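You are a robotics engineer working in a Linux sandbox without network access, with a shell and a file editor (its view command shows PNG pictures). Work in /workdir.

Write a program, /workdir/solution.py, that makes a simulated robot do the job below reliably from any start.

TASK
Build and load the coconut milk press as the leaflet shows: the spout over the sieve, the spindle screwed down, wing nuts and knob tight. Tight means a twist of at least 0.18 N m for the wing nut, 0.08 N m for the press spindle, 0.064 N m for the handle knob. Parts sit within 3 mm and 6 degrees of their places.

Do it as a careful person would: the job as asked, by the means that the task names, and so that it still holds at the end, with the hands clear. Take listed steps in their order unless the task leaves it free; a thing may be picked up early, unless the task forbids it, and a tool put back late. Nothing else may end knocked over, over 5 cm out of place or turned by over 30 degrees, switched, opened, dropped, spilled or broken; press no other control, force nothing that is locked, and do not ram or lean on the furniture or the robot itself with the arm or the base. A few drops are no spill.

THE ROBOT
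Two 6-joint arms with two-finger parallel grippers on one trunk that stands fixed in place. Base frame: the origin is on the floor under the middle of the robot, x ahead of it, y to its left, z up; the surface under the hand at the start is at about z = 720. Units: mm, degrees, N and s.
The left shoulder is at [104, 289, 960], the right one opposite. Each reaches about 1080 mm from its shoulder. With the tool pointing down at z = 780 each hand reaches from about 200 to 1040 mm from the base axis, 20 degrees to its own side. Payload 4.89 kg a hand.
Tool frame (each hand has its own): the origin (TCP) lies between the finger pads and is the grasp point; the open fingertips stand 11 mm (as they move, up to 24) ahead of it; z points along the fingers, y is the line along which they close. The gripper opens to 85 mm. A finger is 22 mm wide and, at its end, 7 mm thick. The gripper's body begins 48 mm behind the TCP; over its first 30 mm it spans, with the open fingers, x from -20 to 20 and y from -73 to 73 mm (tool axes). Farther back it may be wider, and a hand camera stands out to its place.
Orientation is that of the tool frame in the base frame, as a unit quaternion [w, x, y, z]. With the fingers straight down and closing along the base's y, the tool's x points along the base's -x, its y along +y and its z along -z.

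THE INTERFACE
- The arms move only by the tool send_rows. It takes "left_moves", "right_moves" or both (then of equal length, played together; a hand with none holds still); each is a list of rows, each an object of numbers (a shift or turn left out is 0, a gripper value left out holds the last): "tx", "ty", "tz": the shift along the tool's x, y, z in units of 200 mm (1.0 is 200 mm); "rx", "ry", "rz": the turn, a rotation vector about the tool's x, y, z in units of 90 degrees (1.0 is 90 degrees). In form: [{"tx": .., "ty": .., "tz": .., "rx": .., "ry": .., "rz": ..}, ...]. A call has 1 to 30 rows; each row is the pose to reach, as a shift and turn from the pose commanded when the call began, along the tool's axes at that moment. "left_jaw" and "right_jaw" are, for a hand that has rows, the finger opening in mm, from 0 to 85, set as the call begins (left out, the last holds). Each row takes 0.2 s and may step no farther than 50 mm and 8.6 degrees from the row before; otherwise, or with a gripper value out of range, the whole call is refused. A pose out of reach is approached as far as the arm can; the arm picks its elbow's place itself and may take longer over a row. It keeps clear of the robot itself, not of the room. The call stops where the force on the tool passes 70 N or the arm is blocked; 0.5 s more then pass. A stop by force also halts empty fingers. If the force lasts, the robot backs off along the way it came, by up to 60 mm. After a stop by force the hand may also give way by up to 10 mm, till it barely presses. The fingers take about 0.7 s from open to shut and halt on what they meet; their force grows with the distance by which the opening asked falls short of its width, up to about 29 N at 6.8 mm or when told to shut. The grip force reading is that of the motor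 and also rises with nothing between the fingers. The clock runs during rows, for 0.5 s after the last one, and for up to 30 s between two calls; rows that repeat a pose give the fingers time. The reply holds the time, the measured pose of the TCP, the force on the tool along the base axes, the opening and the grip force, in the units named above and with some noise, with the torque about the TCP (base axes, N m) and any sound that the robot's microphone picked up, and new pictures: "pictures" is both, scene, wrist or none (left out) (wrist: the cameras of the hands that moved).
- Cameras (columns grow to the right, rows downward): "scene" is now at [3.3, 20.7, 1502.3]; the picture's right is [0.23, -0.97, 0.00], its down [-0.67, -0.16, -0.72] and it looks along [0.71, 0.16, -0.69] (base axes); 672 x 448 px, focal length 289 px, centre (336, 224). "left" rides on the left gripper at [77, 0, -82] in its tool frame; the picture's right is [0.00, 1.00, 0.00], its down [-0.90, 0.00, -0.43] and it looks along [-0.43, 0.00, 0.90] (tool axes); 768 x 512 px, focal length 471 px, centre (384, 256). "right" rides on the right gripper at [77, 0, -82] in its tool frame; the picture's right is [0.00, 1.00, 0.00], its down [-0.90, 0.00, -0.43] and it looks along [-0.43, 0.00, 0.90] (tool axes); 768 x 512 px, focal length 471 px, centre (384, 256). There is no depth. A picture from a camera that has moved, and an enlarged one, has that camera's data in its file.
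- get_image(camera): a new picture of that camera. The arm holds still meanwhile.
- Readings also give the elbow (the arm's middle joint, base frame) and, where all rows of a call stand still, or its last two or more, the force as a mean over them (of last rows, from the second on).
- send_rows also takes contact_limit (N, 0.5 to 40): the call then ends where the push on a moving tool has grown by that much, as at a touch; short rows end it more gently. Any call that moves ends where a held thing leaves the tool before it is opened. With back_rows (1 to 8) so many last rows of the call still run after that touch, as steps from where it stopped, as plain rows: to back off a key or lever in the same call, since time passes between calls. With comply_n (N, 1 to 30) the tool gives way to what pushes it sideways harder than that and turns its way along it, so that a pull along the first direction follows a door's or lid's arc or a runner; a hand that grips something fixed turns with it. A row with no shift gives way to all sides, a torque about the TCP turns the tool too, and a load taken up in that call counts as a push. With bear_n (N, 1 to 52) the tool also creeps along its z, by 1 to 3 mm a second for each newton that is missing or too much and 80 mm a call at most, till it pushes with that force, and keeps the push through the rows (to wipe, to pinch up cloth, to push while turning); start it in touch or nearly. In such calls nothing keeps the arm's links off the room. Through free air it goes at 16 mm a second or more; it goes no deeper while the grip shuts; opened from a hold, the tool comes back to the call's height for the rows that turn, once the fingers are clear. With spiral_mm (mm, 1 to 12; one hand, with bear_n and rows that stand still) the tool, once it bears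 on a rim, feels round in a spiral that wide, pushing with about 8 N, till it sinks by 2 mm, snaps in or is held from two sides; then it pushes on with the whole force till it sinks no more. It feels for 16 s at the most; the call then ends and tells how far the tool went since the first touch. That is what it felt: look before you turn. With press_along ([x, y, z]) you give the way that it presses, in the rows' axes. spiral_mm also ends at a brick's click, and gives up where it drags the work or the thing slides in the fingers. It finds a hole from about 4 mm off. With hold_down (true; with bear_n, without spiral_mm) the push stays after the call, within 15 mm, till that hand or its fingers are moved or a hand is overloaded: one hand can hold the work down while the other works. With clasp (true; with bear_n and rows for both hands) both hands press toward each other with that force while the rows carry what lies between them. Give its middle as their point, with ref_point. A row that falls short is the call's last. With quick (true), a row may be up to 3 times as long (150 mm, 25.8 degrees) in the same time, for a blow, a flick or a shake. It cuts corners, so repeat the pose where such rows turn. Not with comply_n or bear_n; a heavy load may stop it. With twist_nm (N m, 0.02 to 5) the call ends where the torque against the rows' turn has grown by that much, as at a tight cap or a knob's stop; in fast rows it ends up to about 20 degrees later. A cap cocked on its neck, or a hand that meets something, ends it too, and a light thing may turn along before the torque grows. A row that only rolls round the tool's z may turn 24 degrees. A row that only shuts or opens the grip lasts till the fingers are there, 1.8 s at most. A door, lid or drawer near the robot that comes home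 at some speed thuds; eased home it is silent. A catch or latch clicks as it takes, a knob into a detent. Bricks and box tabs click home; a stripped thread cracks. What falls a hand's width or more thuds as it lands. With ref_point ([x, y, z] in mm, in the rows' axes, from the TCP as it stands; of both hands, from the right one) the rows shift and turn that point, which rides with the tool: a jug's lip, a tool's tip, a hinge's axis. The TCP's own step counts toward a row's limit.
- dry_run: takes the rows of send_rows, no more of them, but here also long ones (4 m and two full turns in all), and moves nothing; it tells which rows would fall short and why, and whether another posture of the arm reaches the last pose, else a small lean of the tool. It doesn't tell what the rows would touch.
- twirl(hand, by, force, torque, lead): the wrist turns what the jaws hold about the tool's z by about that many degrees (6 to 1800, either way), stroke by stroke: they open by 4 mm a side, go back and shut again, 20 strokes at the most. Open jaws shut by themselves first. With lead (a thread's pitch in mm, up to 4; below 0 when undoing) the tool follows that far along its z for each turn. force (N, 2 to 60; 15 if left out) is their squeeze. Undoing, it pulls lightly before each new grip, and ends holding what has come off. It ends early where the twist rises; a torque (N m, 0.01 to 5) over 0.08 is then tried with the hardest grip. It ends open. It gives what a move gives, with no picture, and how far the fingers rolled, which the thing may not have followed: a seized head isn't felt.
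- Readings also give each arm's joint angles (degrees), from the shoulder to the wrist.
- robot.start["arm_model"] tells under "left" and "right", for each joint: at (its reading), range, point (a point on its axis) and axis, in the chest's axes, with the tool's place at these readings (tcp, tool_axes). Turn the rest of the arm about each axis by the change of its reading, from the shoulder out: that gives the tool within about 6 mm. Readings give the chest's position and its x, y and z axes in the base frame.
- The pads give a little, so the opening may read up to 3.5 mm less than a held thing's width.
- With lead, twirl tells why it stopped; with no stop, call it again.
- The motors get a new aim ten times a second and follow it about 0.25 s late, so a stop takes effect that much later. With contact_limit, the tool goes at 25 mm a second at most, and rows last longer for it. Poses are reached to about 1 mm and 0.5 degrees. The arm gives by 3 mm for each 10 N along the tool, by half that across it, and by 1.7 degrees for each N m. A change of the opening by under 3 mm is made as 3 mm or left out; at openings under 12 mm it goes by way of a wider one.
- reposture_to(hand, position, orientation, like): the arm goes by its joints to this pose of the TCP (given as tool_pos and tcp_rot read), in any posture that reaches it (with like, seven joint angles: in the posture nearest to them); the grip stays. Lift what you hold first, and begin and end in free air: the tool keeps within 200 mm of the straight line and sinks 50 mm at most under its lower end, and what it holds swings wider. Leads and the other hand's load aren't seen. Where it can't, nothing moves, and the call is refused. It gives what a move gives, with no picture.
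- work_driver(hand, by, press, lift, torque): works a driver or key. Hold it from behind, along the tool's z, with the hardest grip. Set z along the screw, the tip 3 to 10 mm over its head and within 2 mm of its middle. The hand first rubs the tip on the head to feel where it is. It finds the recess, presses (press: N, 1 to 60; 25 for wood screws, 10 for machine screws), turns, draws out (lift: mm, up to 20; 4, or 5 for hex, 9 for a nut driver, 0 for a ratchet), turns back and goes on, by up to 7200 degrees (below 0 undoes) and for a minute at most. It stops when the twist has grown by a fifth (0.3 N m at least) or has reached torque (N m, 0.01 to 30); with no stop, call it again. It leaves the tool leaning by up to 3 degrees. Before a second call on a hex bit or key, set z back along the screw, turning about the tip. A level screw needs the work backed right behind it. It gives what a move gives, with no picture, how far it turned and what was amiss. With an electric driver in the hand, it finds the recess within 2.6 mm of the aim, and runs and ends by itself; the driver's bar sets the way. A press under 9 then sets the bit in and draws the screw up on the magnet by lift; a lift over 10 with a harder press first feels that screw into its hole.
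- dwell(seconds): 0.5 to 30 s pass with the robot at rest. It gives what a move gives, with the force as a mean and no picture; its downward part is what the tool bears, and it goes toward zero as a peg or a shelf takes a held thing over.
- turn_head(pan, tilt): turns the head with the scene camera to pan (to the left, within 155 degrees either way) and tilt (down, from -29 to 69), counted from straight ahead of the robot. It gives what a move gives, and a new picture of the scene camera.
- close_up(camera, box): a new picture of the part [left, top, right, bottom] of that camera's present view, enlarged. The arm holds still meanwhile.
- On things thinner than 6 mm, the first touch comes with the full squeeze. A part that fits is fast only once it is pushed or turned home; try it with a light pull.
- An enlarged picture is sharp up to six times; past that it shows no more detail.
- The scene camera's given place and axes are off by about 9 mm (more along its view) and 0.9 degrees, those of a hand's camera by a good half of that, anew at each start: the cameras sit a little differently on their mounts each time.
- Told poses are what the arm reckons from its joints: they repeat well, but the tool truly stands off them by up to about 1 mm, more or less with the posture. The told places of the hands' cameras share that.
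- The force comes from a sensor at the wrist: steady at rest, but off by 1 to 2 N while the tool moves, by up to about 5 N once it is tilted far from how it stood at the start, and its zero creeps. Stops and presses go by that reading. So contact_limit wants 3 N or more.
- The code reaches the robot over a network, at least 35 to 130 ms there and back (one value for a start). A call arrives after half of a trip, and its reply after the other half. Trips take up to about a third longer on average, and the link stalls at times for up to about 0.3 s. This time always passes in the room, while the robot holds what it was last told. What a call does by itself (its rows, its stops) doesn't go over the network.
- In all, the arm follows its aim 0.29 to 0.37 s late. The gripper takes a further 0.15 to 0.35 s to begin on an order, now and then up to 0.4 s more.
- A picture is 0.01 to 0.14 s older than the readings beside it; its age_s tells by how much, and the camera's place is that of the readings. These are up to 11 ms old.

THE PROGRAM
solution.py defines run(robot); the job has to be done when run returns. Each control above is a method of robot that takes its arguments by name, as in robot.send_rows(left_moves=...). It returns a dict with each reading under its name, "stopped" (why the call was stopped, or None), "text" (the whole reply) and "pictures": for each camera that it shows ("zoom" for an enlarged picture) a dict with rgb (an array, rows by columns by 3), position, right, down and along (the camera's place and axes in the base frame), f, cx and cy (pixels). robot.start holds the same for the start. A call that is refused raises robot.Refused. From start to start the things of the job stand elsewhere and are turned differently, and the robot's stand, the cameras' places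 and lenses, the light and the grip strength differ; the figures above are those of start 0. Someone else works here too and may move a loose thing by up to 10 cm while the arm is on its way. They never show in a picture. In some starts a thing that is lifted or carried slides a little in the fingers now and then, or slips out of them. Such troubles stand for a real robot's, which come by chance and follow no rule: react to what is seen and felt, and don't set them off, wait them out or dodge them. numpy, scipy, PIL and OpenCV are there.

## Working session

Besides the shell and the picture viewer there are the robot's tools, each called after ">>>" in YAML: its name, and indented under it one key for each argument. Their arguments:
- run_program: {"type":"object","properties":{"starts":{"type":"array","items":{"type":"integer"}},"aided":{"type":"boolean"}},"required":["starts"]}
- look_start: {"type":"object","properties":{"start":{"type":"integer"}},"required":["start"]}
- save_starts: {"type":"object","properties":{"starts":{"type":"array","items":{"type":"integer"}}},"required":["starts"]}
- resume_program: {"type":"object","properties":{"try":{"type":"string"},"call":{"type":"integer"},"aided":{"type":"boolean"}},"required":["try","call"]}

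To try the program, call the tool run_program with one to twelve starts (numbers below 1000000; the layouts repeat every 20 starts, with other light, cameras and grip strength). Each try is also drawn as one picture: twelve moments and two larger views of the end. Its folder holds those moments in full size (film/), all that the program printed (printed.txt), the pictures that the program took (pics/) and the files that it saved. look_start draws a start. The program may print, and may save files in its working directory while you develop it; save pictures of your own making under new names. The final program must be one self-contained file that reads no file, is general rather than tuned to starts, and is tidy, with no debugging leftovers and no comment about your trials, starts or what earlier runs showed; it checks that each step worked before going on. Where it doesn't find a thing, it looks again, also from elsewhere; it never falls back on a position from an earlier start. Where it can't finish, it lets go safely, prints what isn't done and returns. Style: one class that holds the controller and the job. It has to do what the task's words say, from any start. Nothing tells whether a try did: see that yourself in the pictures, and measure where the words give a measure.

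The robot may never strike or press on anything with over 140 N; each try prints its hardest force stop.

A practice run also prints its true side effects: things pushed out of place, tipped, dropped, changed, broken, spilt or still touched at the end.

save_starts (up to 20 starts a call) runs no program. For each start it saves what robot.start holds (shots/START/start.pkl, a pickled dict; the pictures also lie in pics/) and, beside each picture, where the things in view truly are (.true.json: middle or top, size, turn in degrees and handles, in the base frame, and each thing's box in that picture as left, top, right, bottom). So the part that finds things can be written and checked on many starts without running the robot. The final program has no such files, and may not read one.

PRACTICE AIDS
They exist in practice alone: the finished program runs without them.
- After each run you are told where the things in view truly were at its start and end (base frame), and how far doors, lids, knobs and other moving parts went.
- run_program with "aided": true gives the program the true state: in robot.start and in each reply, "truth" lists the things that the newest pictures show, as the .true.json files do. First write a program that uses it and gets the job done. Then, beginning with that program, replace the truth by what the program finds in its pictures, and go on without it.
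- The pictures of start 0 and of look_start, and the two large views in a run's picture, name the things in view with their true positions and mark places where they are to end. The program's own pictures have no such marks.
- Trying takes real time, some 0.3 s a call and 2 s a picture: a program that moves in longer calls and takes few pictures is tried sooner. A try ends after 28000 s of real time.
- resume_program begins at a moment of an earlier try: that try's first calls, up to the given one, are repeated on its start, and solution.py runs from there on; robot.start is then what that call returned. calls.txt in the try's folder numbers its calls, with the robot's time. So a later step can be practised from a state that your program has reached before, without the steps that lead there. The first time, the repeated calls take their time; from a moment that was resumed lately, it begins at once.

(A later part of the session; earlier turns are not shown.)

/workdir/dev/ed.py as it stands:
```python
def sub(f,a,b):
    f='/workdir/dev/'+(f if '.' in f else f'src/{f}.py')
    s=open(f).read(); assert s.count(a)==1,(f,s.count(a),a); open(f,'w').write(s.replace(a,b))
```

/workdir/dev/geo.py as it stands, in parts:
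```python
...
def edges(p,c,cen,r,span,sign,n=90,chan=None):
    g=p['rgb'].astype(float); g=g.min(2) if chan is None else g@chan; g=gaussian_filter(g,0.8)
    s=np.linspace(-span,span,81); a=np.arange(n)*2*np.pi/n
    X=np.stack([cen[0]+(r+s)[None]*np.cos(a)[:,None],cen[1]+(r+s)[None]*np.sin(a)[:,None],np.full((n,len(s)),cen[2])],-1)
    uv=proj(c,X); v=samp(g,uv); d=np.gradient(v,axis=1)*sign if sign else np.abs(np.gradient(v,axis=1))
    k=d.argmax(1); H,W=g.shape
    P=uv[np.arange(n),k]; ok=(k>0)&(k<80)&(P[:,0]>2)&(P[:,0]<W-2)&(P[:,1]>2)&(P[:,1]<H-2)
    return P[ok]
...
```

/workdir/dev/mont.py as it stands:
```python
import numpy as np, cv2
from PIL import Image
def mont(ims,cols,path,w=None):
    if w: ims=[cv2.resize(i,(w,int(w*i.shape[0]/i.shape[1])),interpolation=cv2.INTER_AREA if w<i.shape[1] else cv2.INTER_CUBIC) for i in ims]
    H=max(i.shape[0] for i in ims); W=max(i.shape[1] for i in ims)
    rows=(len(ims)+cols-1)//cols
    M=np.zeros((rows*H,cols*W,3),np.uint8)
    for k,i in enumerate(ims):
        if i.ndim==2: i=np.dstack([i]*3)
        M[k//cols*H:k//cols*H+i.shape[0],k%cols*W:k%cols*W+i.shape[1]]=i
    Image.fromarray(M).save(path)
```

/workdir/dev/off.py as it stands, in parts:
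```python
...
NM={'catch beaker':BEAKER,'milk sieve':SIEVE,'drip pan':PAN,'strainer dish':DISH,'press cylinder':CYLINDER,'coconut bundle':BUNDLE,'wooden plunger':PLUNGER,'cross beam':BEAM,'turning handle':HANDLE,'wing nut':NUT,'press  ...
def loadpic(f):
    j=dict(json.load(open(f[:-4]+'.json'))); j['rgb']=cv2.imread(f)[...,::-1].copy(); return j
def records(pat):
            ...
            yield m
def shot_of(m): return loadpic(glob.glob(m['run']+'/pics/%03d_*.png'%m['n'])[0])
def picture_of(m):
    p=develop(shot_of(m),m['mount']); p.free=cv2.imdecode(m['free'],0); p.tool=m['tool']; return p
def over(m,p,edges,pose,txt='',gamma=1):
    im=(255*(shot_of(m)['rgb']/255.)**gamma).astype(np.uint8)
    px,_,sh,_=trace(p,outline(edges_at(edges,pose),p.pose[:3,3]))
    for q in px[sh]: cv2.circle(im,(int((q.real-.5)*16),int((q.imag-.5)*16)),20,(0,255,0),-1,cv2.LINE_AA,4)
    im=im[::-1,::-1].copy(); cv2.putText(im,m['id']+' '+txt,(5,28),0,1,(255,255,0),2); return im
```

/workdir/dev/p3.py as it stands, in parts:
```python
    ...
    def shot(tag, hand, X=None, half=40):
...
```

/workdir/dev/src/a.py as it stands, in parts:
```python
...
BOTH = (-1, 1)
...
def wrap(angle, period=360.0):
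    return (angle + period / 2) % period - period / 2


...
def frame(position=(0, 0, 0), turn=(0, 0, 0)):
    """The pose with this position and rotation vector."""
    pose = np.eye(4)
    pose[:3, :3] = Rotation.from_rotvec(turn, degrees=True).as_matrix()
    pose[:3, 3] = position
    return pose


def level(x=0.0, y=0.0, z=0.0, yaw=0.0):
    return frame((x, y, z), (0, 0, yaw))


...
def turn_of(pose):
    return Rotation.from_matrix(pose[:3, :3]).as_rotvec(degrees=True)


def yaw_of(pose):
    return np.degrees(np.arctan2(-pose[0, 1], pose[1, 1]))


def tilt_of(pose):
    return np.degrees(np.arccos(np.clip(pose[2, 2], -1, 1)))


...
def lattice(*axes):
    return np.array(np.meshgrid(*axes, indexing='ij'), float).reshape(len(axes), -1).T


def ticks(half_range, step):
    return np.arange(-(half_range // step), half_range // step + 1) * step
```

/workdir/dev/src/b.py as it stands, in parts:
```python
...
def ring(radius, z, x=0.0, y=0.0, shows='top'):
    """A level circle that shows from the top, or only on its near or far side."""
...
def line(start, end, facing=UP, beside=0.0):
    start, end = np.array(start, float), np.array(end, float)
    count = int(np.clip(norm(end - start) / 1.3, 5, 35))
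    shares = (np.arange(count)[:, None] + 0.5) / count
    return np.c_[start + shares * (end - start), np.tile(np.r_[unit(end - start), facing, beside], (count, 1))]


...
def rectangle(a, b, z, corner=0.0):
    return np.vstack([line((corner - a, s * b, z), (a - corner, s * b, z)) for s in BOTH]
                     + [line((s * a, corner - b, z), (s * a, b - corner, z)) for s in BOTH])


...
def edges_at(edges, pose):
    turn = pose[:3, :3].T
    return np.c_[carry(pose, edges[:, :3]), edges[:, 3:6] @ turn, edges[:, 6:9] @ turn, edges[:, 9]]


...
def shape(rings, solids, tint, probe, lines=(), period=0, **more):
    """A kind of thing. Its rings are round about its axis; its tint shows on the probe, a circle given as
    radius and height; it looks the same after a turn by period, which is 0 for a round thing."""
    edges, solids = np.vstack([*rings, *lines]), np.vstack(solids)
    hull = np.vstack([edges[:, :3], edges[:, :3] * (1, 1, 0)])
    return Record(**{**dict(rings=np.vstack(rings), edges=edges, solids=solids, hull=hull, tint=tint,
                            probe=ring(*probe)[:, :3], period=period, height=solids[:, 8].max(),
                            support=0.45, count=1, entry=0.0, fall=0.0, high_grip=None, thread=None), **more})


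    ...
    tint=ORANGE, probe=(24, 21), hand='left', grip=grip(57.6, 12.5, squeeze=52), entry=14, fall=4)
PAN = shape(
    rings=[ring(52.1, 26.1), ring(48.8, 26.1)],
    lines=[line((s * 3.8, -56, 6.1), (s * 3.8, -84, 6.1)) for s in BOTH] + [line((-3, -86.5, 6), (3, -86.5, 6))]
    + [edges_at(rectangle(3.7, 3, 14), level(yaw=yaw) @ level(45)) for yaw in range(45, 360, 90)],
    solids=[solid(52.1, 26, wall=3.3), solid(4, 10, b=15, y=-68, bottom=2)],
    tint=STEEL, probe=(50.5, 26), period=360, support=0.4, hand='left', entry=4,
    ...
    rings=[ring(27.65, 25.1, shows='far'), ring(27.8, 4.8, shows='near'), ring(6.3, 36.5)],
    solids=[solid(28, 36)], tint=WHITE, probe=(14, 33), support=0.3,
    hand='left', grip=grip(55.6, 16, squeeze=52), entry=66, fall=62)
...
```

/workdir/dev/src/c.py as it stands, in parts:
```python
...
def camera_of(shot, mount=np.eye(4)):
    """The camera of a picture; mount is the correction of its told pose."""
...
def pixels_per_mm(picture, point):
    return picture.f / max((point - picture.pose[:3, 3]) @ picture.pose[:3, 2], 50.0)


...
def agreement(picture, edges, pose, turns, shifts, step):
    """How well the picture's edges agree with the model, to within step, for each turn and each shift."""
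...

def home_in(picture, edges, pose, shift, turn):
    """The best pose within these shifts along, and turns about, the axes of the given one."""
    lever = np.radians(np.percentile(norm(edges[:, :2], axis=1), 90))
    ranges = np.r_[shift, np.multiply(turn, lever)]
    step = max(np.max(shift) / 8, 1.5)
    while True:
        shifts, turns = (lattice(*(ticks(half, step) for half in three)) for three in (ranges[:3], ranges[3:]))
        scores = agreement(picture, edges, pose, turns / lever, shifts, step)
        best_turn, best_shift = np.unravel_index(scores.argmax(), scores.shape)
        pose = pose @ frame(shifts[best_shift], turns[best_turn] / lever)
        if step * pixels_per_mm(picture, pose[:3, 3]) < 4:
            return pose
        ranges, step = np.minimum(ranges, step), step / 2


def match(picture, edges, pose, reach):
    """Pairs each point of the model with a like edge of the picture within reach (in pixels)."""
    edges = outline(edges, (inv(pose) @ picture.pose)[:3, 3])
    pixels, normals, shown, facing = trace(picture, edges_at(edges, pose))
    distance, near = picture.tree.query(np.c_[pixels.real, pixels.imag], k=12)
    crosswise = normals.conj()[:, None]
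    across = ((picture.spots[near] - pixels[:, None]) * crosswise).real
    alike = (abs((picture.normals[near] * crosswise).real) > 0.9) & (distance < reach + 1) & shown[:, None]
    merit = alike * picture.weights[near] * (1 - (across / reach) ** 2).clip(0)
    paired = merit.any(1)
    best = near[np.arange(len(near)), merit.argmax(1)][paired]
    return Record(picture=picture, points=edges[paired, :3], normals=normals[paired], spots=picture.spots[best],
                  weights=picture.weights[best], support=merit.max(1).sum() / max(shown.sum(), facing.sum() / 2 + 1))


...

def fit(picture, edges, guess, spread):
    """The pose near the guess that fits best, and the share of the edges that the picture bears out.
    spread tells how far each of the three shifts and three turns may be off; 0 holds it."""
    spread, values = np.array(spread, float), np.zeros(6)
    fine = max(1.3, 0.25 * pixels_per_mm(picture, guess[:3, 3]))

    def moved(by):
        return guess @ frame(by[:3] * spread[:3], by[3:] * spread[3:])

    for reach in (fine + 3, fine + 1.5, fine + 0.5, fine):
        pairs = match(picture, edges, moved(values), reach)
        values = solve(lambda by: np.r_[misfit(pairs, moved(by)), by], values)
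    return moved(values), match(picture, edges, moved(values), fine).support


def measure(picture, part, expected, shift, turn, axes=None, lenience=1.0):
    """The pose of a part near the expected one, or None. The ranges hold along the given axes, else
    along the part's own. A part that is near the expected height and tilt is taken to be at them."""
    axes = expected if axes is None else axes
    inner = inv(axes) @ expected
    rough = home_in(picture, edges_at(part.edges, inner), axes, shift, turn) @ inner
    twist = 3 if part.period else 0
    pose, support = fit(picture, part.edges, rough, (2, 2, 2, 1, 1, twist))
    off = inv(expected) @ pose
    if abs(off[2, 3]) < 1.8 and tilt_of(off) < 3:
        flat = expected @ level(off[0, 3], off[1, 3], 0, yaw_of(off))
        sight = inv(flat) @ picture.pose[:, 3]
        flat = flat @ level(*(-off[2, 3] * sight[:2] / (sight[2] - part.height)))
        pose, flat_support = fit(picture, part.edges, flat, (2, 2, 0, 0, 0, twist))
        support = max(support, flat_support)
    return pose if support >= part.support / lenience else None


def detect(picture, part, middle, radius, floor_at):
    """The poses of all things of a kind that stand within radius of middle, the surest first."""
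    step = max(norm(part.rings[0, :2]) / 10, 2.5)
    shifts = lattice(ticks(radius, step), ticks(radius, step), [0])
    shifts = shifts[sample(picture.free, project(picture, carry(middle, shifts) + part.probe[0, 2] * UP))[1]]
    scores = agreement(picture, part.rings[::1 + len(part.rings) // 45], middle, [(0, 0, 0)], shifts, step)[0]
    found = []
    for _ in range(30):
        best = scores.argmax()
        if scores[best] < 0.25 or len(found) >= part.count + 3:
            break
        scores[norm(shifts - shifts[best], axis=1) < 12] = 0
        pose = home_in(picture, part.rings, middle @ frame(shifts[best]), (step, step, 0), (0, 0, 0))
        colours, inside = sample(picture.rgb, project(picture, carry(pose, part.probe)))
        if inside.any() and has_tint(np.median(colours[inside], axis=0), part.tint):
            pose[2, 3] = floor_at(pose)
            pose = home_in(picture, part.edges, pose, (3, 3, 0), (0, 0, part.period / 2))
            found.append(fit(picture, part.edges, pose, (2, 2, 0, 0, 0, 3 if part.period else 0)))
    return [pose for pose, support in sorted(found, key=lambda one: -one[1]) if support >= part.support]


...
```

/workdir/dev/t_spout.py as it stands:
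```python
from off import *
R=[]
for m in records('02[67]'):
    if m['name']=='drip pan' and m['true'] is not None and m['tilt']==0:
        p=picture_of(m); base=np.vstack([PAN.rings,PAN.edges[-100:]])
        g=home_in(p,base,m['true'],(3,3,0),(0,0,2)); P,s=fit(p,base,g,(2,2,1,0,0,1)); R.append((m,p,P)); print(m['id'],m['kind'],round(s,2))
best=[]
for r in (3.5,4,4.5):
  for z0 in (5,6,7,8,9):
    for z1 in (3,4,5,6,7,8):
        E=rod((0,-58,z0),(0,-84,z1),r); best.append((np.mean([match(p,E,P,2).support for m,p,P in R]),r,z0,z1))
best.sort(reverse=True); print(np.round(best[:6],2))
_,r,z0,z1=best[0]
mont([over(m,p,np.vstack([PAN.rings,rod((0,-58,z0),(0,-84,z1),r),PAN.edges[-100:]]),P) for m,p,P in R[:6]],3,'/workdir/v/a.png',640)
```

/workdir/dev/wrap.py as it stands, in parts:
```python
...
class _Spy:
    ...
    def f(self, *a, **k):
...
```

View /workdir/v/a.png

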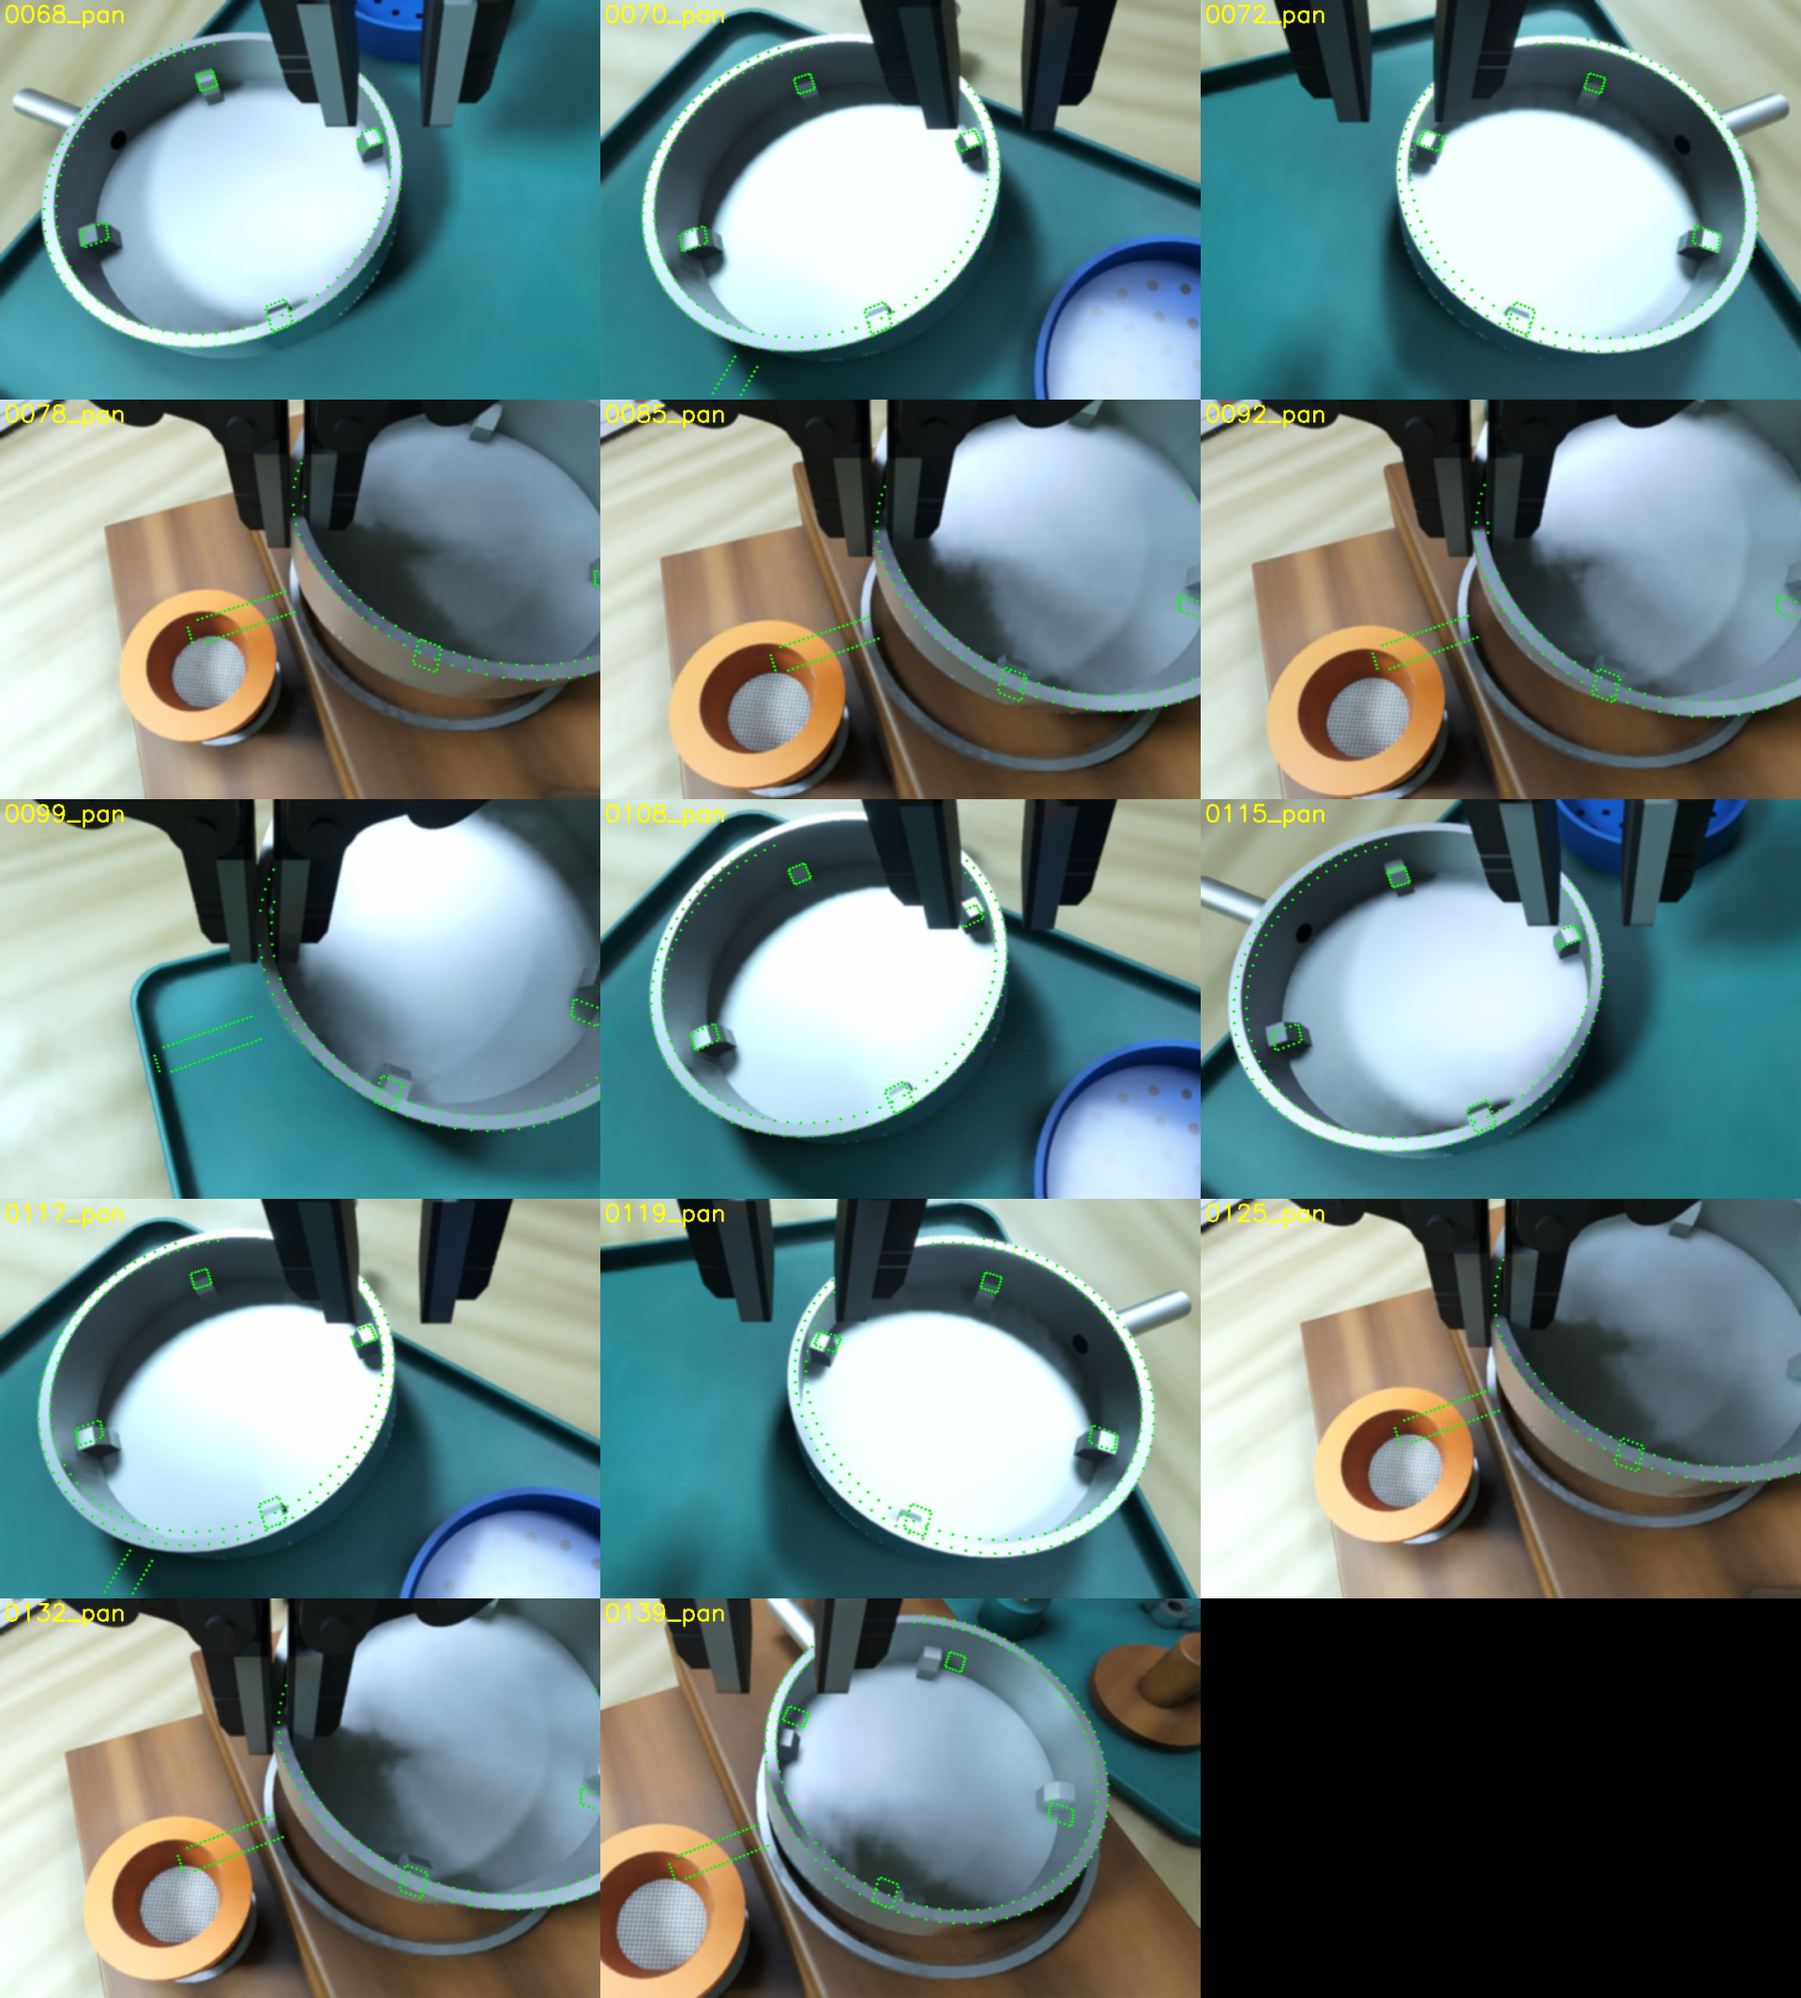

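```bash
cd /workdir/dev; python3 - <<'EOF'
from ed import sub
sub('off.py',"def shot_of(m): return loadpic(glob.glob(m['run']+'/pics/%03d_*.png'%m['n'])[0])",'''_IDX={}
def picfile(run,n):
    if run not in _IDX:
        ns=[int(l.split()[0]) for l in open(run+'/log.txt') if any('> '+k in l for k in ('get_image','close_up','turn_head'))]
        fs=sorted((f for f in glob.glob(run+'/pics/*.png') if '/000_' not in f),key=lambda f:int(f.split('/')[-1].split('_')[0]))
        _IDX[run]=dict(zip(ns,fs))
        if len(ns)!=len(fs): print('count',run,len(ns),len(fs))
    return _IDX[run][n]
def shot_of(m): return loadpic(picfile(m['run'],m['n']))''')
EOF
python3 t_spout.py
```

```text
026/23:64 hover 0.66
026/23:77 stand 0.6
027/23:68 hover 0.67
027/23:74 held 0.3
027/23:81 stand 0.6
027/33:68 hover 0.62
027/33:74 held 0.51
027/33:81 stand 0.61
[[0.63 3.5  7.   6.  ]
 [0.58 3.5  6.   6.  ]
 [0.56 3.5  7.   5.  ]
 [0.56 3.5  8.   5.  ]
 [0.55 3.5  8.   6.  ]
 [0.54 3.5  6.   7.  ]]
```

```bash
cd /workdir/dev; sed -i 's/for r in (3.5,4,4.5)/for r in (3,3.25,3.5,3.75)/; s/in (5,6,7,8,9)/in (6,6.5,7,7.5)/; s/in (3,4,5,6,7,8)/in (5,5.5,6,6.5,7)/' t_spout.py; python3 t_spout.py | tail -6
cat > t_dev.py <<'EOF'
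from off import *
def develop2(shot,mount,gamma,sigma,thr,wk):
    picture = camera_of(shot, mount)
    rgb=255*((shot['rgb'].astype(np.float32)+8)/263)**gamma
    picture.rgb = cv2.GaussianBlur(rgb, (0, 0), sigma)
    tensor = ((cv2.Sobel(picture.rgb, -1, 1, 0) + 1j * cv2.Sobel(picture.rgb, -1, 0, 1)) ** 2).sum(2)
    strength, normal = np.sqrt(abs(tensor)).astype(np.float32), np.exp(0.5j * np.angle(tensor))
    rows, columns = np.indices(strength.shape)
    pixel = columns + 1j * rows
    ahead, behind = (cv2.remap(strength, at.real.astype(np.float32), at.imag.astype(np.float32), cv2.INTER_LINEAR)
                     for at in (pixel + normal, pixel - normal))
    grain = max(np.median(strength), 1.0)
    crest = (strength > ahead) & (strength > behind) & (strength > thr * grain)
    strength, ahead, behind, picture.normals = strength[crest], ahead[crest], behind[crest], normal[crest]
    summit = (ahead - behind) / (2 * (2 * strength - ahead - behind))
    picture.spots = pixel[crest] + (0.5 + 0.5j) + picture.normals * summit
    picture.weights = strength ** 2 / (strength ** 2 + (wk * grain) ** 2)
    picture.tree = cKDTree(np.c_[picture.spots.real, picture.spots.imag])
    picture.field = np.zeros((*crest.shape, 1), np.complex64)
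    picture.field[crest, 0] = picture.weights * picture.normals ** 2
    return picture
V=[(1,1,2.5,4),(.5,1,2.5,4),(.5,1.5,2.5,4),(.5,1,1.5,2.5),(.5,1.5,1.5,2.5),(.3,1.5,1.5,2.5),(.5,1.5,1.,2)]
R={}
rng=np.random.default_rng(0)
for m in records('027'):
    if m['true'] is None or m['tilt']>1 or ('21' in m['id'] and m['n']>64): continue
    key=(m['name'].split()[-1],m['kind'])
    if len(R.get(key,[]))>=3: continue
    sh=shot_of(m); E=m['edges']; row=[]
    offs=[level(*(lambda a:(12*np.cos(a),12*np.sin(a)))(a)) for a in rng.uniform(0,6.28,3)]
    for v in V:
        p=develop2(sh,m['mount'],*v); p.free=cv2.imdecode(m['free'],0)
        T=m['true'] if m['kind']!='held' else m['expected']
        s=fit(p,E,home_in(p,E,T,(3,3,0),(0,0,0)),(2,2,1,0,0,1))[1]
        f=max(fit(p,E,home_in(p,E,T@o,(3,3,0),(0,0,0)),(2,2,1,0,0,1))[1] for o in offs)
        row.append((s,f))
    R.setdefault(key,[]).append(row)
for k in sorted(R):
    a=np.array(R[k]); print('%-16s'%' '.join(k),'  '.join('%.2f/%.2f'%(a[:,i,0].min(),a[:,i,1].max()) for i in range(len(V))))
a=np.concatenate([np.array(v) for v in R.values()]); print(a.mean(0).round(2).T, np.percentile(a[...,0]-a[...,1],10,axis=0).round(2))
EOF
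time python3 t_dev.py
```

```text
[[0.63 3.5  7.   6.  ]
 [0.61 3.5  6.5  6.  ]
 [0.61 3.5  7.5  5.5 ]
 [0.61 3.5  7.   5.5 ]
 [0.61 3.5  7.5  6.  ]
 [0.6  3.5  6.5  6.5 ]]
beaker held      0.61/0.13  0.60/0.13  0.58/0.09  0.63/0.16  0.61/0.13  0.60/0.14  0.62/0.16
beaker hover     0.85/0.11  0.84/0.09  0.81/0.08  0.86/0.13  0.84/0.11  0.84/0.13  0.85/0.15
beaker stand     0.82/0.15  0.82/0.15  0.80/0.13  0.85/0.19  0.83/0.16  0.82/0.15  0.84/0.19
beam held        0.39/0.35  0.42/0.34  0.41/0.31  0.44/0.36  0.42/0.32  0.43/0.33  0.42/0.33
beam hover       0.93/0.55  0.89/0.55  0.88/0.56  0.91/0.58  0.89/0.58  0.86/0.58  0.90/0.59
beam stand       0.83/0.42  0.82/0.39  0.79/0.41  0.84/0.41  0.82/0.44  0.81/0.42  0.83/0.45
bundle held      0.42/0.11  0.40/0.13  0.38/0.10  0.44/0.21  0.41/0.16  0.40/0.18  0.42/0.17
bundle hover     0.47/0.15  0.48/0.14  0.48/0.13  0.49/0.20  0.48/0.16  0.48/0.16  0.49/0.19
bundle stand     0.19/0.16  0.22/0.17  0.19/0.16  0.26/0.24  0.23/0.19  0.23/0.22  0.24/0.23
cylinder held    0.59/0.11  0.59/0.10  0.57/0.10  0.64/0.13  0.63/0.14  0.62/0.14  0.65/0.15
cylinder hover   0.85/0.10  0.82/0.10  0.80/0.08  0.84/0.15  0.83/0.11  0.79/0.12  0.83/0.14
cylinder stand   0.77/0.12  0.74/0.13  0.71/0.12  0.78/0.16  0.76/0.13  0.74/0.14  0.77/0.15
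dish held        0.63/0.11  0.60/0.11  0.58/0.11  0.67/0.15  0.64/0.14  0.62/0.14  0.67/0.16
dish hover       0.75/0.14  0.77/0.15  0.75/0.13  0.85/0.21  0.83/0.16  0.84/0.18  0.85/0.19
dish stand       0.76/0.17  0.74/0.18  0.70/0.17  0.80/0.25  0.76/0.20  0.75/0.19  0.79/0.22
nut held         0.71/0.47  0.70/0.45  0.66/0.43  0.44/0.48  0.68/0.45  0.69/0.45  0.68/0.46
nut hover        0.71/0.38  0.75/0.40  0.71/0.40  0.80/0.48  0.73/0.46  0.74/0.47  0.73/0.48
nut stand        0.81/0.25  0.83/0.35  0.81/0.27  0.83/0.41  0.81/0.31  0.81/0.33  0.82/0.32
pan held         0.30/0.20  0.31/0.19  0.29/0.16  0.34/0.24  0.31/0.20  0.31/0.19  0.32/0.21
pan hover        0.63/0.14  0.61/0.17  0.59/0.13  0.65/0.19  0.63/0.17  0.62/0.17  0.64/0.20
pan stand        0.58/0.20  0.58/0.20  0.55/0.18  0.62/0.20  0.59/0.20  0.58/0.20  0.61/0.21
plunger held     0.50/0.15  0.54/0.20  0.50/0.15  0.59/0.20  0.56/0.16  0.55/0.16  0.57/0.17
plunger hover    0.72/0.23  0.73/0.27  0.75/0.22  0.78/0.31  0.79/0.24  0.79/0.22  0.80/0.25
plunger stand    0.32/0.16  0.38/0.20  0.33/0.16  0.44/0.26  0.41/0.21  0.42/0.23  0.43/0.23
sieve held       0.62/0.15  0.61/0.14  0.60/0.13  0.67/0.18  0.65/0.14  0.65/0.14  0.66/0.16
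sieve hover      0.90/0.15  0.88/0.15  0.86/0.14  0.89/0.17  0.88/0.16  0.87/0.17  0.88/0.18
sieve stand      0.83/0.18  0.78/0.16  0.78/0.18  0.83/0.19  0.83/0.19  0.79/0.19  0.84/0.22
[[0.7  0.7  0.68 0.73 0.72 0.71 0.73]
 [0.17 0.18 0.16 0.22 0.19 0.19 0.21]] [0.27 0.28 0.29 0.25 0.28 0.27 0.27]
real	1m3.822s
user	1m3.101s
sys	0m1.814s
```

```bash
cd /workdir/dev; cat > t_view.py <<'EOF'
from off import *
ims=[]
for m in records('027'):
    if m['true'] is None or m['tilt']>3: continue
    key=(m['name'].split()[-1],m['kind'])
    if key in (('bundle','stand'),) or ('/33' in m['id'] and key in (('plunger','stand'),('beam','held'),('pan','held'))):
        p=picture_of(m); E=m['edges']; T=m['true']
        P,s=fit(p,E,home_in(p,E,T,(3,3,0),(0,0,0)),(2,2,1,0,0,1))
        ims.append(over(m,p,E,P,'%.2f'%s,.55))
mont(ims[:6],3,'/workdir/v/a.png',560)
EOF
python3 t_view.py && echo ok
```

```text
ok
```

View /workdir/v/a.png

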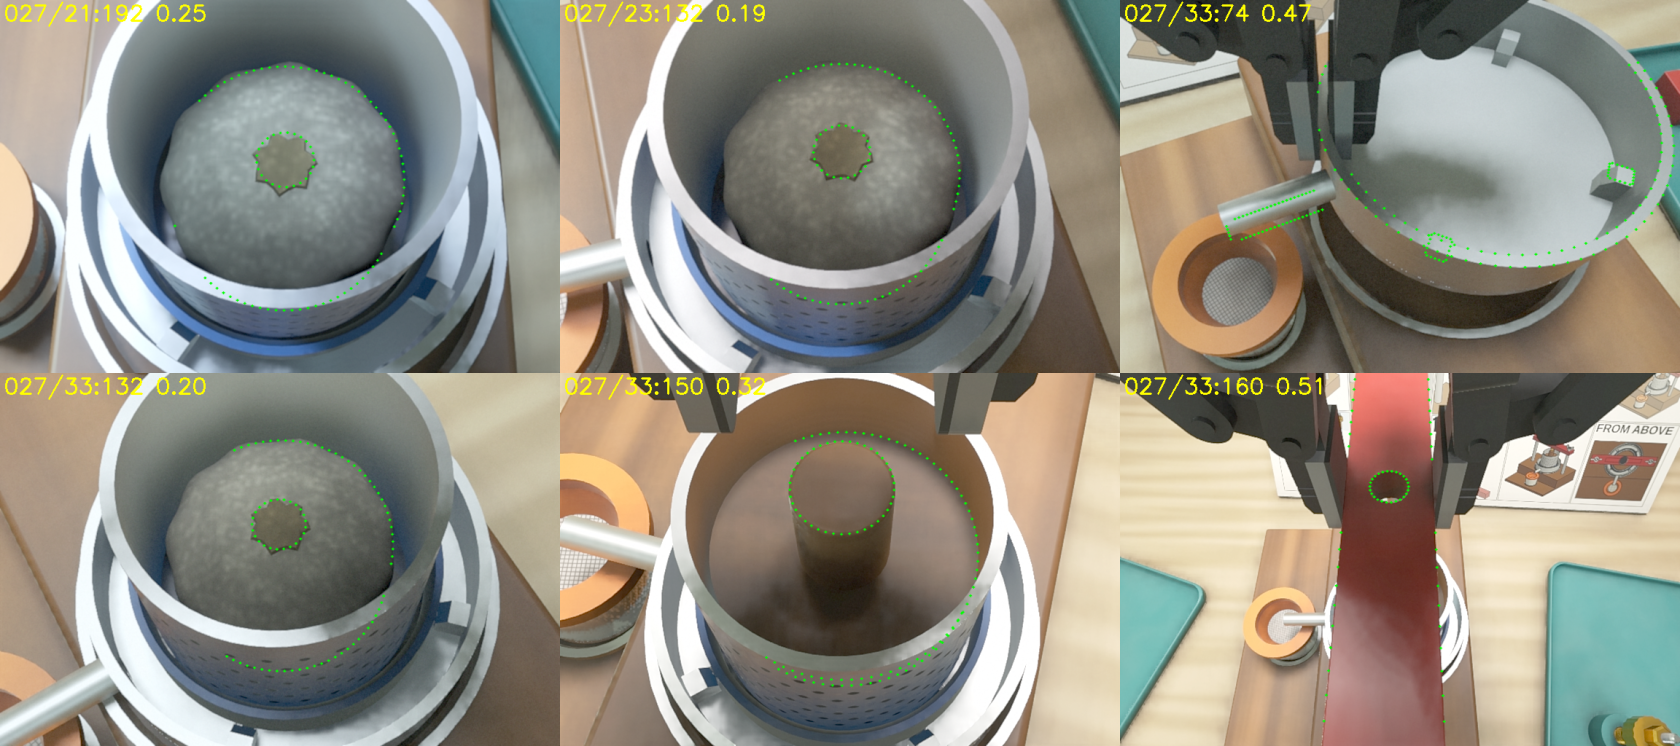

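```bash
cd /workdir/dev; python3 - <<'EOF'
from ed import sub
s=open('src/c.py').read()
a=s.index('def home_in'); b=s.index('def match')
s=s[:a]+'''def search(picture, edges, pose, shift, turn, step=None):
    """Yields likely poses within these shifts along, and turns about, the axes of the given one."""
    lever = np.radians(np.percentile(norm(edges[:, :2], axis=1), 90))
    ranges = np.r_[shift, np.multiply(turn, lever)]
    step = step or max(np.max(shift) / 8, 1.5)
    shifts, turns = (lattice(*(ticks(half, step) for half in three)) for three in (ranges[:3], ranges[3:]))
    scores = agreement(picture, edges, pose, turns / lever, shifts, step)
    while scores.max() > -1:
        best_turn, best_shift = np.unravel_index(scores.argmax(), scores.shape)
        found, finer = pose @ frame(shifts[best_shift], turns[best_turn] / lever), np.minimum(ranges, step)
        if step * pixels_per_mm(picture, found[:3, 3]) > 4:
            found = next(search(picture, edges, found, finer[:3], finer[3:] / lever, step / 2))
        yield found
        scores[np.ix_(norm(turns - turns[best_turn], axis=1) < 4.5 * step,
                      norm(shifts - shifts[best_shift], axis=1) < 2.5 * step)] = -1


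def home_in(picture, edges, pose, shift, turn):
    return next(search(picture, edges, pose, shift, turn))


'''+s[b:]
a=s.index('def measure'); b=s.index('def detect')
s=s[:a]+'''def best_of(fits):
    return max(fits, key=lambda one: one[1])


def measure(picture, part, expected, shift, turn, axes=None):
    """The pose of a part and its support. The part is taken to be at the expected height and tilt unless
    a pose within the ranges fits clearly better; these hold along the given axes, else along its own."""
    axes = expected if axes is None else axes
    inner, twist = inv(axes) @ expected, 3 if part.period else 0

    def fitted(guess, free):
        return fit(picture, part.edges, guess, (2, 2, 2 * free, free, free, twist), part.roughness)

    guesses = itertools.islice(search(picture, edges_at(part.edges, inner), axes, shift, turn), 4)
    pose, support = best_of(fitted(guess @ inner, 1) for guess in guesses)
    off = inv(expected) @ pose
    flat = expected @ level(off[0, 3], off[1, 3], 0, yaw_of(off))
    sight = inv(flat) @ picture.pose[:, 3]
    flat = flat @ level(*(-off[2, 3] * sight[:2] / (sight[2] - part.height)))
    nearby = home_in(picture, part.edges, expected, (3, 3, 0), (0, 0, 2 * twist))
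    plain, bonus = [fitted(guess, 0) for guess in (expected, nearby, flat)], (0.14, 0.12, 0.08)
    return max(zip(plain + [(pose, support)], bonus + (0,)), key=lambda one: one[0][1] + one[1])[0]


'''+s[b:]
open('src/c.py','w').write(s)
sub('c','def fit(picture, edges, guess, spread):','def fit(picture, edges, guess, spread, roughness=0.3):')
sub('c','fine = max(1.3, 0.25 * pixels_per_mm','fine = max(1.3, roughness * pixels_per_mm')
sub('c','''            found.append(fit(picture, part.edges, pose, (2, 2, 0, 0, 0, 3 if part.period else 0)))
''','''            pose, support = fit(picture, part.edges, pose, (2, 2, 0, 0, 0, 3 if part.period else 0))
            if part.mark is None or match(picture, part.mark, pose, 1.5).support > 0.3:
                found.append((pose, support))
''')
sub('b','support=0.45, count=1,','support=0.45, roughness=0.3, mark=None, count=1,')
sub('b','''PAN = shape(
    rings=[ring(52.1, 26.1), ring(48.8, 26.1)],
    lines=[line((s * 3.8, -56, 6.1), (s * 3.8, -84, 6.1)) for s in BOTH] + [line((-3, -86.5, 6), (3, -86.5, 6))]
    + [edges_at(rectangle(3.7, 3, 14), level(yaw=yaw) @ level(45)) for yaw in range(45, 360, 90)],
''','''SPOUT = rod((0, -58, 7), (0, -85, 6), 3.5)
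PAN = shape(
    rings=[ring(52.1, 26.1), ring(48.8, 26.1)], mark=SPOUT,
    lines=[SPOUT, SPOUT] + [edges_at(rectangle(3.7, 3, 14), level(yaw=yaw) @ level(45)) for yaw in range(45, 360, 90)],
''')
sub('b','probe=(14, 33), support=0.3,','probe=(14, 33), support=0.3, roughness=0.9,')
EOF
cat > t_meas.py <<'EOF'
from off import *
R={};bad=[]
for m in (m for pat in sys.argv[1].split(',') for m in records(pat)):
    if m['true'] is None: continue
    if len(sys.argv)>2 and not any(k in m['name']+m['kind'] for k in sys.argv[2:]): continue
    part=NM[m['name']]; p=picture_of(m)
    if m['kind']=='stand' and part is not PAN: part=Record(**{**vars(part),'edges':m['edges']})
    t0=time.time(); P,s=measure(p,part,m['expected'],*m['a'][:3]); dt=time.time()-t0
    d=P[:3,3]-m['true'][:3,3]; e=m['expected'][:3,3]-m['true'][:3,3]
    dy=wrap(yaw_of(P)-yaw_of(m['true']),part.period) if part.period else 0
    ok=norm(d[:2])<2.3 and abs(d[2])<2.3 and abs(dy)<3.5 and abs(tilt_of(P)-m['tilt'])<3
    R.setdefault((m['name'].split()[-1],m['kind']),[]).append((s,ok,dt))
    if not ok or norm(e)>3.2:
        print('OK ' if ok else 'BAD',m['id'],m['name'],m['kind'],'sup %.2f'%s,'err',d.round(1),'yaw %.0f tilt %.0f/%d'%(dy,tilt_of(P),m['tilt']),'exp err',e.round(1),flush=True)
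        if not ok and len(bad)<9: bad.append(over(m,p,part.edges,P,'%.2f'%s,.6))
print('; '.join('%s %s n%d min %.2f t%.1f'%(*k,len(v),min([x[0] for x in v if x[1]] or [0]),np.mean([x[2] for x in v])) for k,v in sorted(R.items())))
if bad: mont(bad,3,'/workdir/v/a.png',560)
EOF
python3 t_meas.py 027_start23,027_start33 > /tmp/m1 & python3 t_meas.py 026_start23,026_start33 >/tmp/m2; wait; cat /tmp/m1 /tmp/m2
```

```text
BAD 027/23:74 drip pan held sup 0.36 err [-1.1  0.5  0.1] yaw -4 tilt 0/0 exp err [-0.1 -0.7  0.1]
BAD 027/23:180 wing nut held sup 0.41 err [ 0.4 -4.9 -8.2] yaw 3 tilt 0/14 exp err [ 0.3 -4.6 -8.2]
BAD 027/23:403 wing nut stand sup 0.84 err [-1.5  0.8  2.8] yaw -1 tilt 0/0 exp err [-1.3  0.8  2.8]
BAD 027/23:502 wing nut stand sup 0.84 err [-1.5  0.9  2.7] yaw -1 tilt 0/0 exp err [-1.3  1.   2.7]
BAD 027/33:74 drip pan held sup 0.34 err [0.1 0.3 1.3] yaw -4 tilt 0/0 exp err [-0.4  0.2  1.3]
BAD 027/33:125 coconut bundle held sup 0.70 err [-1.  -0.2  2.8] yaw 0 tilt 0/0 exp err [-0.1  0.6  2.8]
BAD 027/33:180 wing nut held sup 0.68 err [ 2.   0.4 -1.8] yaw 0 tilt 0/11 exp err [ 1.9  0.3 -1.8]
BAD 027/33:198 wing nut held sup 0.77 err [-1.6 -0.   2.6] yaw 0 tilt 9/10 exp err [ 2.3  0.1 -2.7]
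BAD 027/33:216 wing nut held sup 0.85 err [-2.5  0.7  3.7] yaw -1 tilt 11/11 exp err [-0.5  0.2  2.4]
BAD 027/33:234 wing nut held sup 0.81 err [-2.4  0.   3.4] yaw 1 tilt 7/6 exp err [ 2.5 -0.5 -3.2]
BAD 027/33:256 wing nut stand sup 0.33 err [18.7  6.7 14.4] yaw 1 tilt 0/51 exp err [15.6  4.8 14.4]
beaker held n2 min 0.77 t0.2; beaker hover n2 min 0.80 t0.1; beaker stand n2 min 0.84 t0.1; beam held n2 min 0.39 t0.2; beam hover n2 min 0.82 t1.1; beam stand n2 min 0.85 t0.3; bundle held n2 min 0.64 t0.2; bundle hover n2 min 0.75 t0.1; bundle stand n2 min 0.50 t0.1; cylinder held n2 min 0.57 t0.1; cylinder hover n2 min 0.85 t0.1; cylinder stand n2 min 0.69 t0.1; dish held n2 min 0.67 t0.2; dish hover n2 min 0.74 t0.1; dish stand n2 min 0.77 t0.1; nut held n12 min 0.74 t0.2; nut hover n7 min 0.76 t0.3; nut stand n6 min 0.80 t0.4; pan held n2 min 0.00 t0.2; pan hover n2 min 0.64 t1.8; pan stand n2 min 0.58 t0.3; plunger held n2 min 0.54 t0.2; plunger hover n2 min 0.64 t0.1; plunger stand n2 min 0.50 t0.1; sieve held n2 min 0.75 t0.2; sieve hover n2 min 0.82 t0.1; sieve stand n2 min 0.81 t0.1
BAD 026/23:70 drip pan held sup 0.35 err [-0.8  0.1  1.3] yaw -4 tilt 1/1 exp err [-0.4 -1.5  1.3]
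BAD 026/23:164 cross beam held sup 0.43 err [0.1 1.1 7.6] yaw -1 tilt 4/5 exp err [0.2 0.4 8.4]
BAD 026/23:175 cross beam held sup 0.59 err [ 0.1 -1.  21.5] yaw -1 tilt 12/11 exp err [ 0.9  1.1 27.1]
BAD 026/23:184 cross beam hover sup 0.90 err [-0.5  1.5  5.6] yaw -1 tilt 2/2 exp err [ 2.2 -0.8  0. ]
BAD 026/23:186 cross beam hover sup 0.91 err [-0.6  1.3  5.6] yaw -1 tilt 2/2 exp err [-0.5  1.5  5.6]
BAD 026/23:203 cross beam held sup 0.49 err [-0.2  1.5  5. ] yaw -1 tilt 2/2 exp err [1.5 2.3 5. ]
BAD 026/23:212 cross beam hover sup 0.89 err [-0.6  2.3  5.5] yaw -1 tilt 2/2 exp err [ 2.5 -0.1  0. ]
BAD 026/23:214 cross beam hover sup 0.91 err [-0.7  2.   5.4] yaw -1 tilt 2/2 exp err [-0.6  2.3  5.5]
BAD 026/23:231 cross beam held sup 0.48 err [-0.9  2.   5.2] yaw -1 tilt 2/2 exp err [-1.   1.9  5.2]
BAD 026/23:240 cross beam hover sup 0.90 err [-0.8  1.3  5.6] yaw -1 tilt 2/2 exp err [ 2.5 -0.7  0. ]
BAD 026/23:242 cross beam hover sup 0.89 err [-1.   0.8  5.6] yaw -1 tilt 2/2 exp err [-0.8  1.3  5.6]
BAD 026/23:248 cross beam held sup 0.32 err [-0.9  1.4  2.6] yaw -0 tilt 0/1 exp err [-0.6 -0.   2.6]
BAD 026/23:259 cross beam held sup 0.43 err [-0.4  1.6  6.7] yaw -0 tilt 2/3 exp err [0.8 1.8 6.8]
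BAD 026/23:268 cross beam hover sup 0.90 err [-0.5  2.2  5.6] yaw -0 tilt 2/2 exp err [ 2.7 -0.   0. ]
BAD 026/23:270 cross beam hover sup 0.91 err [-0.4  2.5  5.6] yaw -0 tilt 2/2 exp err [-0.5  2.2  5.6]
BAD 026/23:287 cross beam held sup 0.51 err [-0.9  2.1  5.3] yaw -1 tilt 2/2 exp err [-1.   2.1  7.5]
beaker held n2 min 0.71 t0.2; beaker hover n2 min 0.86 t0.1; beaker stand n2 min 0.83 t0.1; beam held n11 min 0.35 t0.2; beam hover n9 min 0.90 t1.1; bundle held n1 min 0.64 t0.2; bundle hover n1 min 0.75 t0.1; bundle stand n1 min 0.61 t0.1; cylinder held n1 min 0.55 t0.2; cylinder hover n1 min 0.82 t0.1; cylinder stand n1 min 0.72 t0.1; dish held n1 min 0.78 t0.2; dish hover n1 min 0.69 t0.1; dish stand n1 min 0.75 t0.1; pan held n1 min 0.00 t0.2; pan hover n1 min 0.66 t1.9; pan stand n1 min 0.58 t0.3; plunger held n1 min 0.55 t0.2; plunger hover n1 min 0.70 t0.2; plunger stand n1 min 0.36 t0.1; sieve held n11 min 0.72 t0.2; sieve hover n6 min 0.87 t0.1; sieve stand n1 min 0.85 t0.2
```

```bash
cd /workdir/dev; cat > t_pan.py <<'EOF'
from off import *
ims=[]
for m in records('02[67]'):
    if m['name']=='drip pan' and m['kind']=='held' and '/21' not in m['id']:
        p=picture_of(m); P=m['expected']
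        for r in (2,1,.5,.3): P,s=fit(p,PAN.edges,P,(3,3,3,2,2,2),r)
        print(m['id'],s,(inv(m['expected'])@P)[:3,3].round(1),turn_of(inv(m['expected'])@P).round(1))
        ims+=[over(m,p,PAN.edges,m['expected'],'exp',.6),over(m,p,PAN.edges,P,'%.2f'%s,.6)]
mont(ims[2:],2,'/workdir/v/a.png',768)
EOF
python3 t_pan.py
```

```text
026/23:70 0.5017507677536561 [2.2 4.6 0.6] [ 7.8 -1.7 -5.4]
027/23:74 0.4743176760833351 [2.3 4.8 0.2] [ 7.4 -1.3 -5. ]
027/33:74 0.5016744789756667 [-0.6  0.9 -1. ] [-0.3  0.2 -0.3]
```

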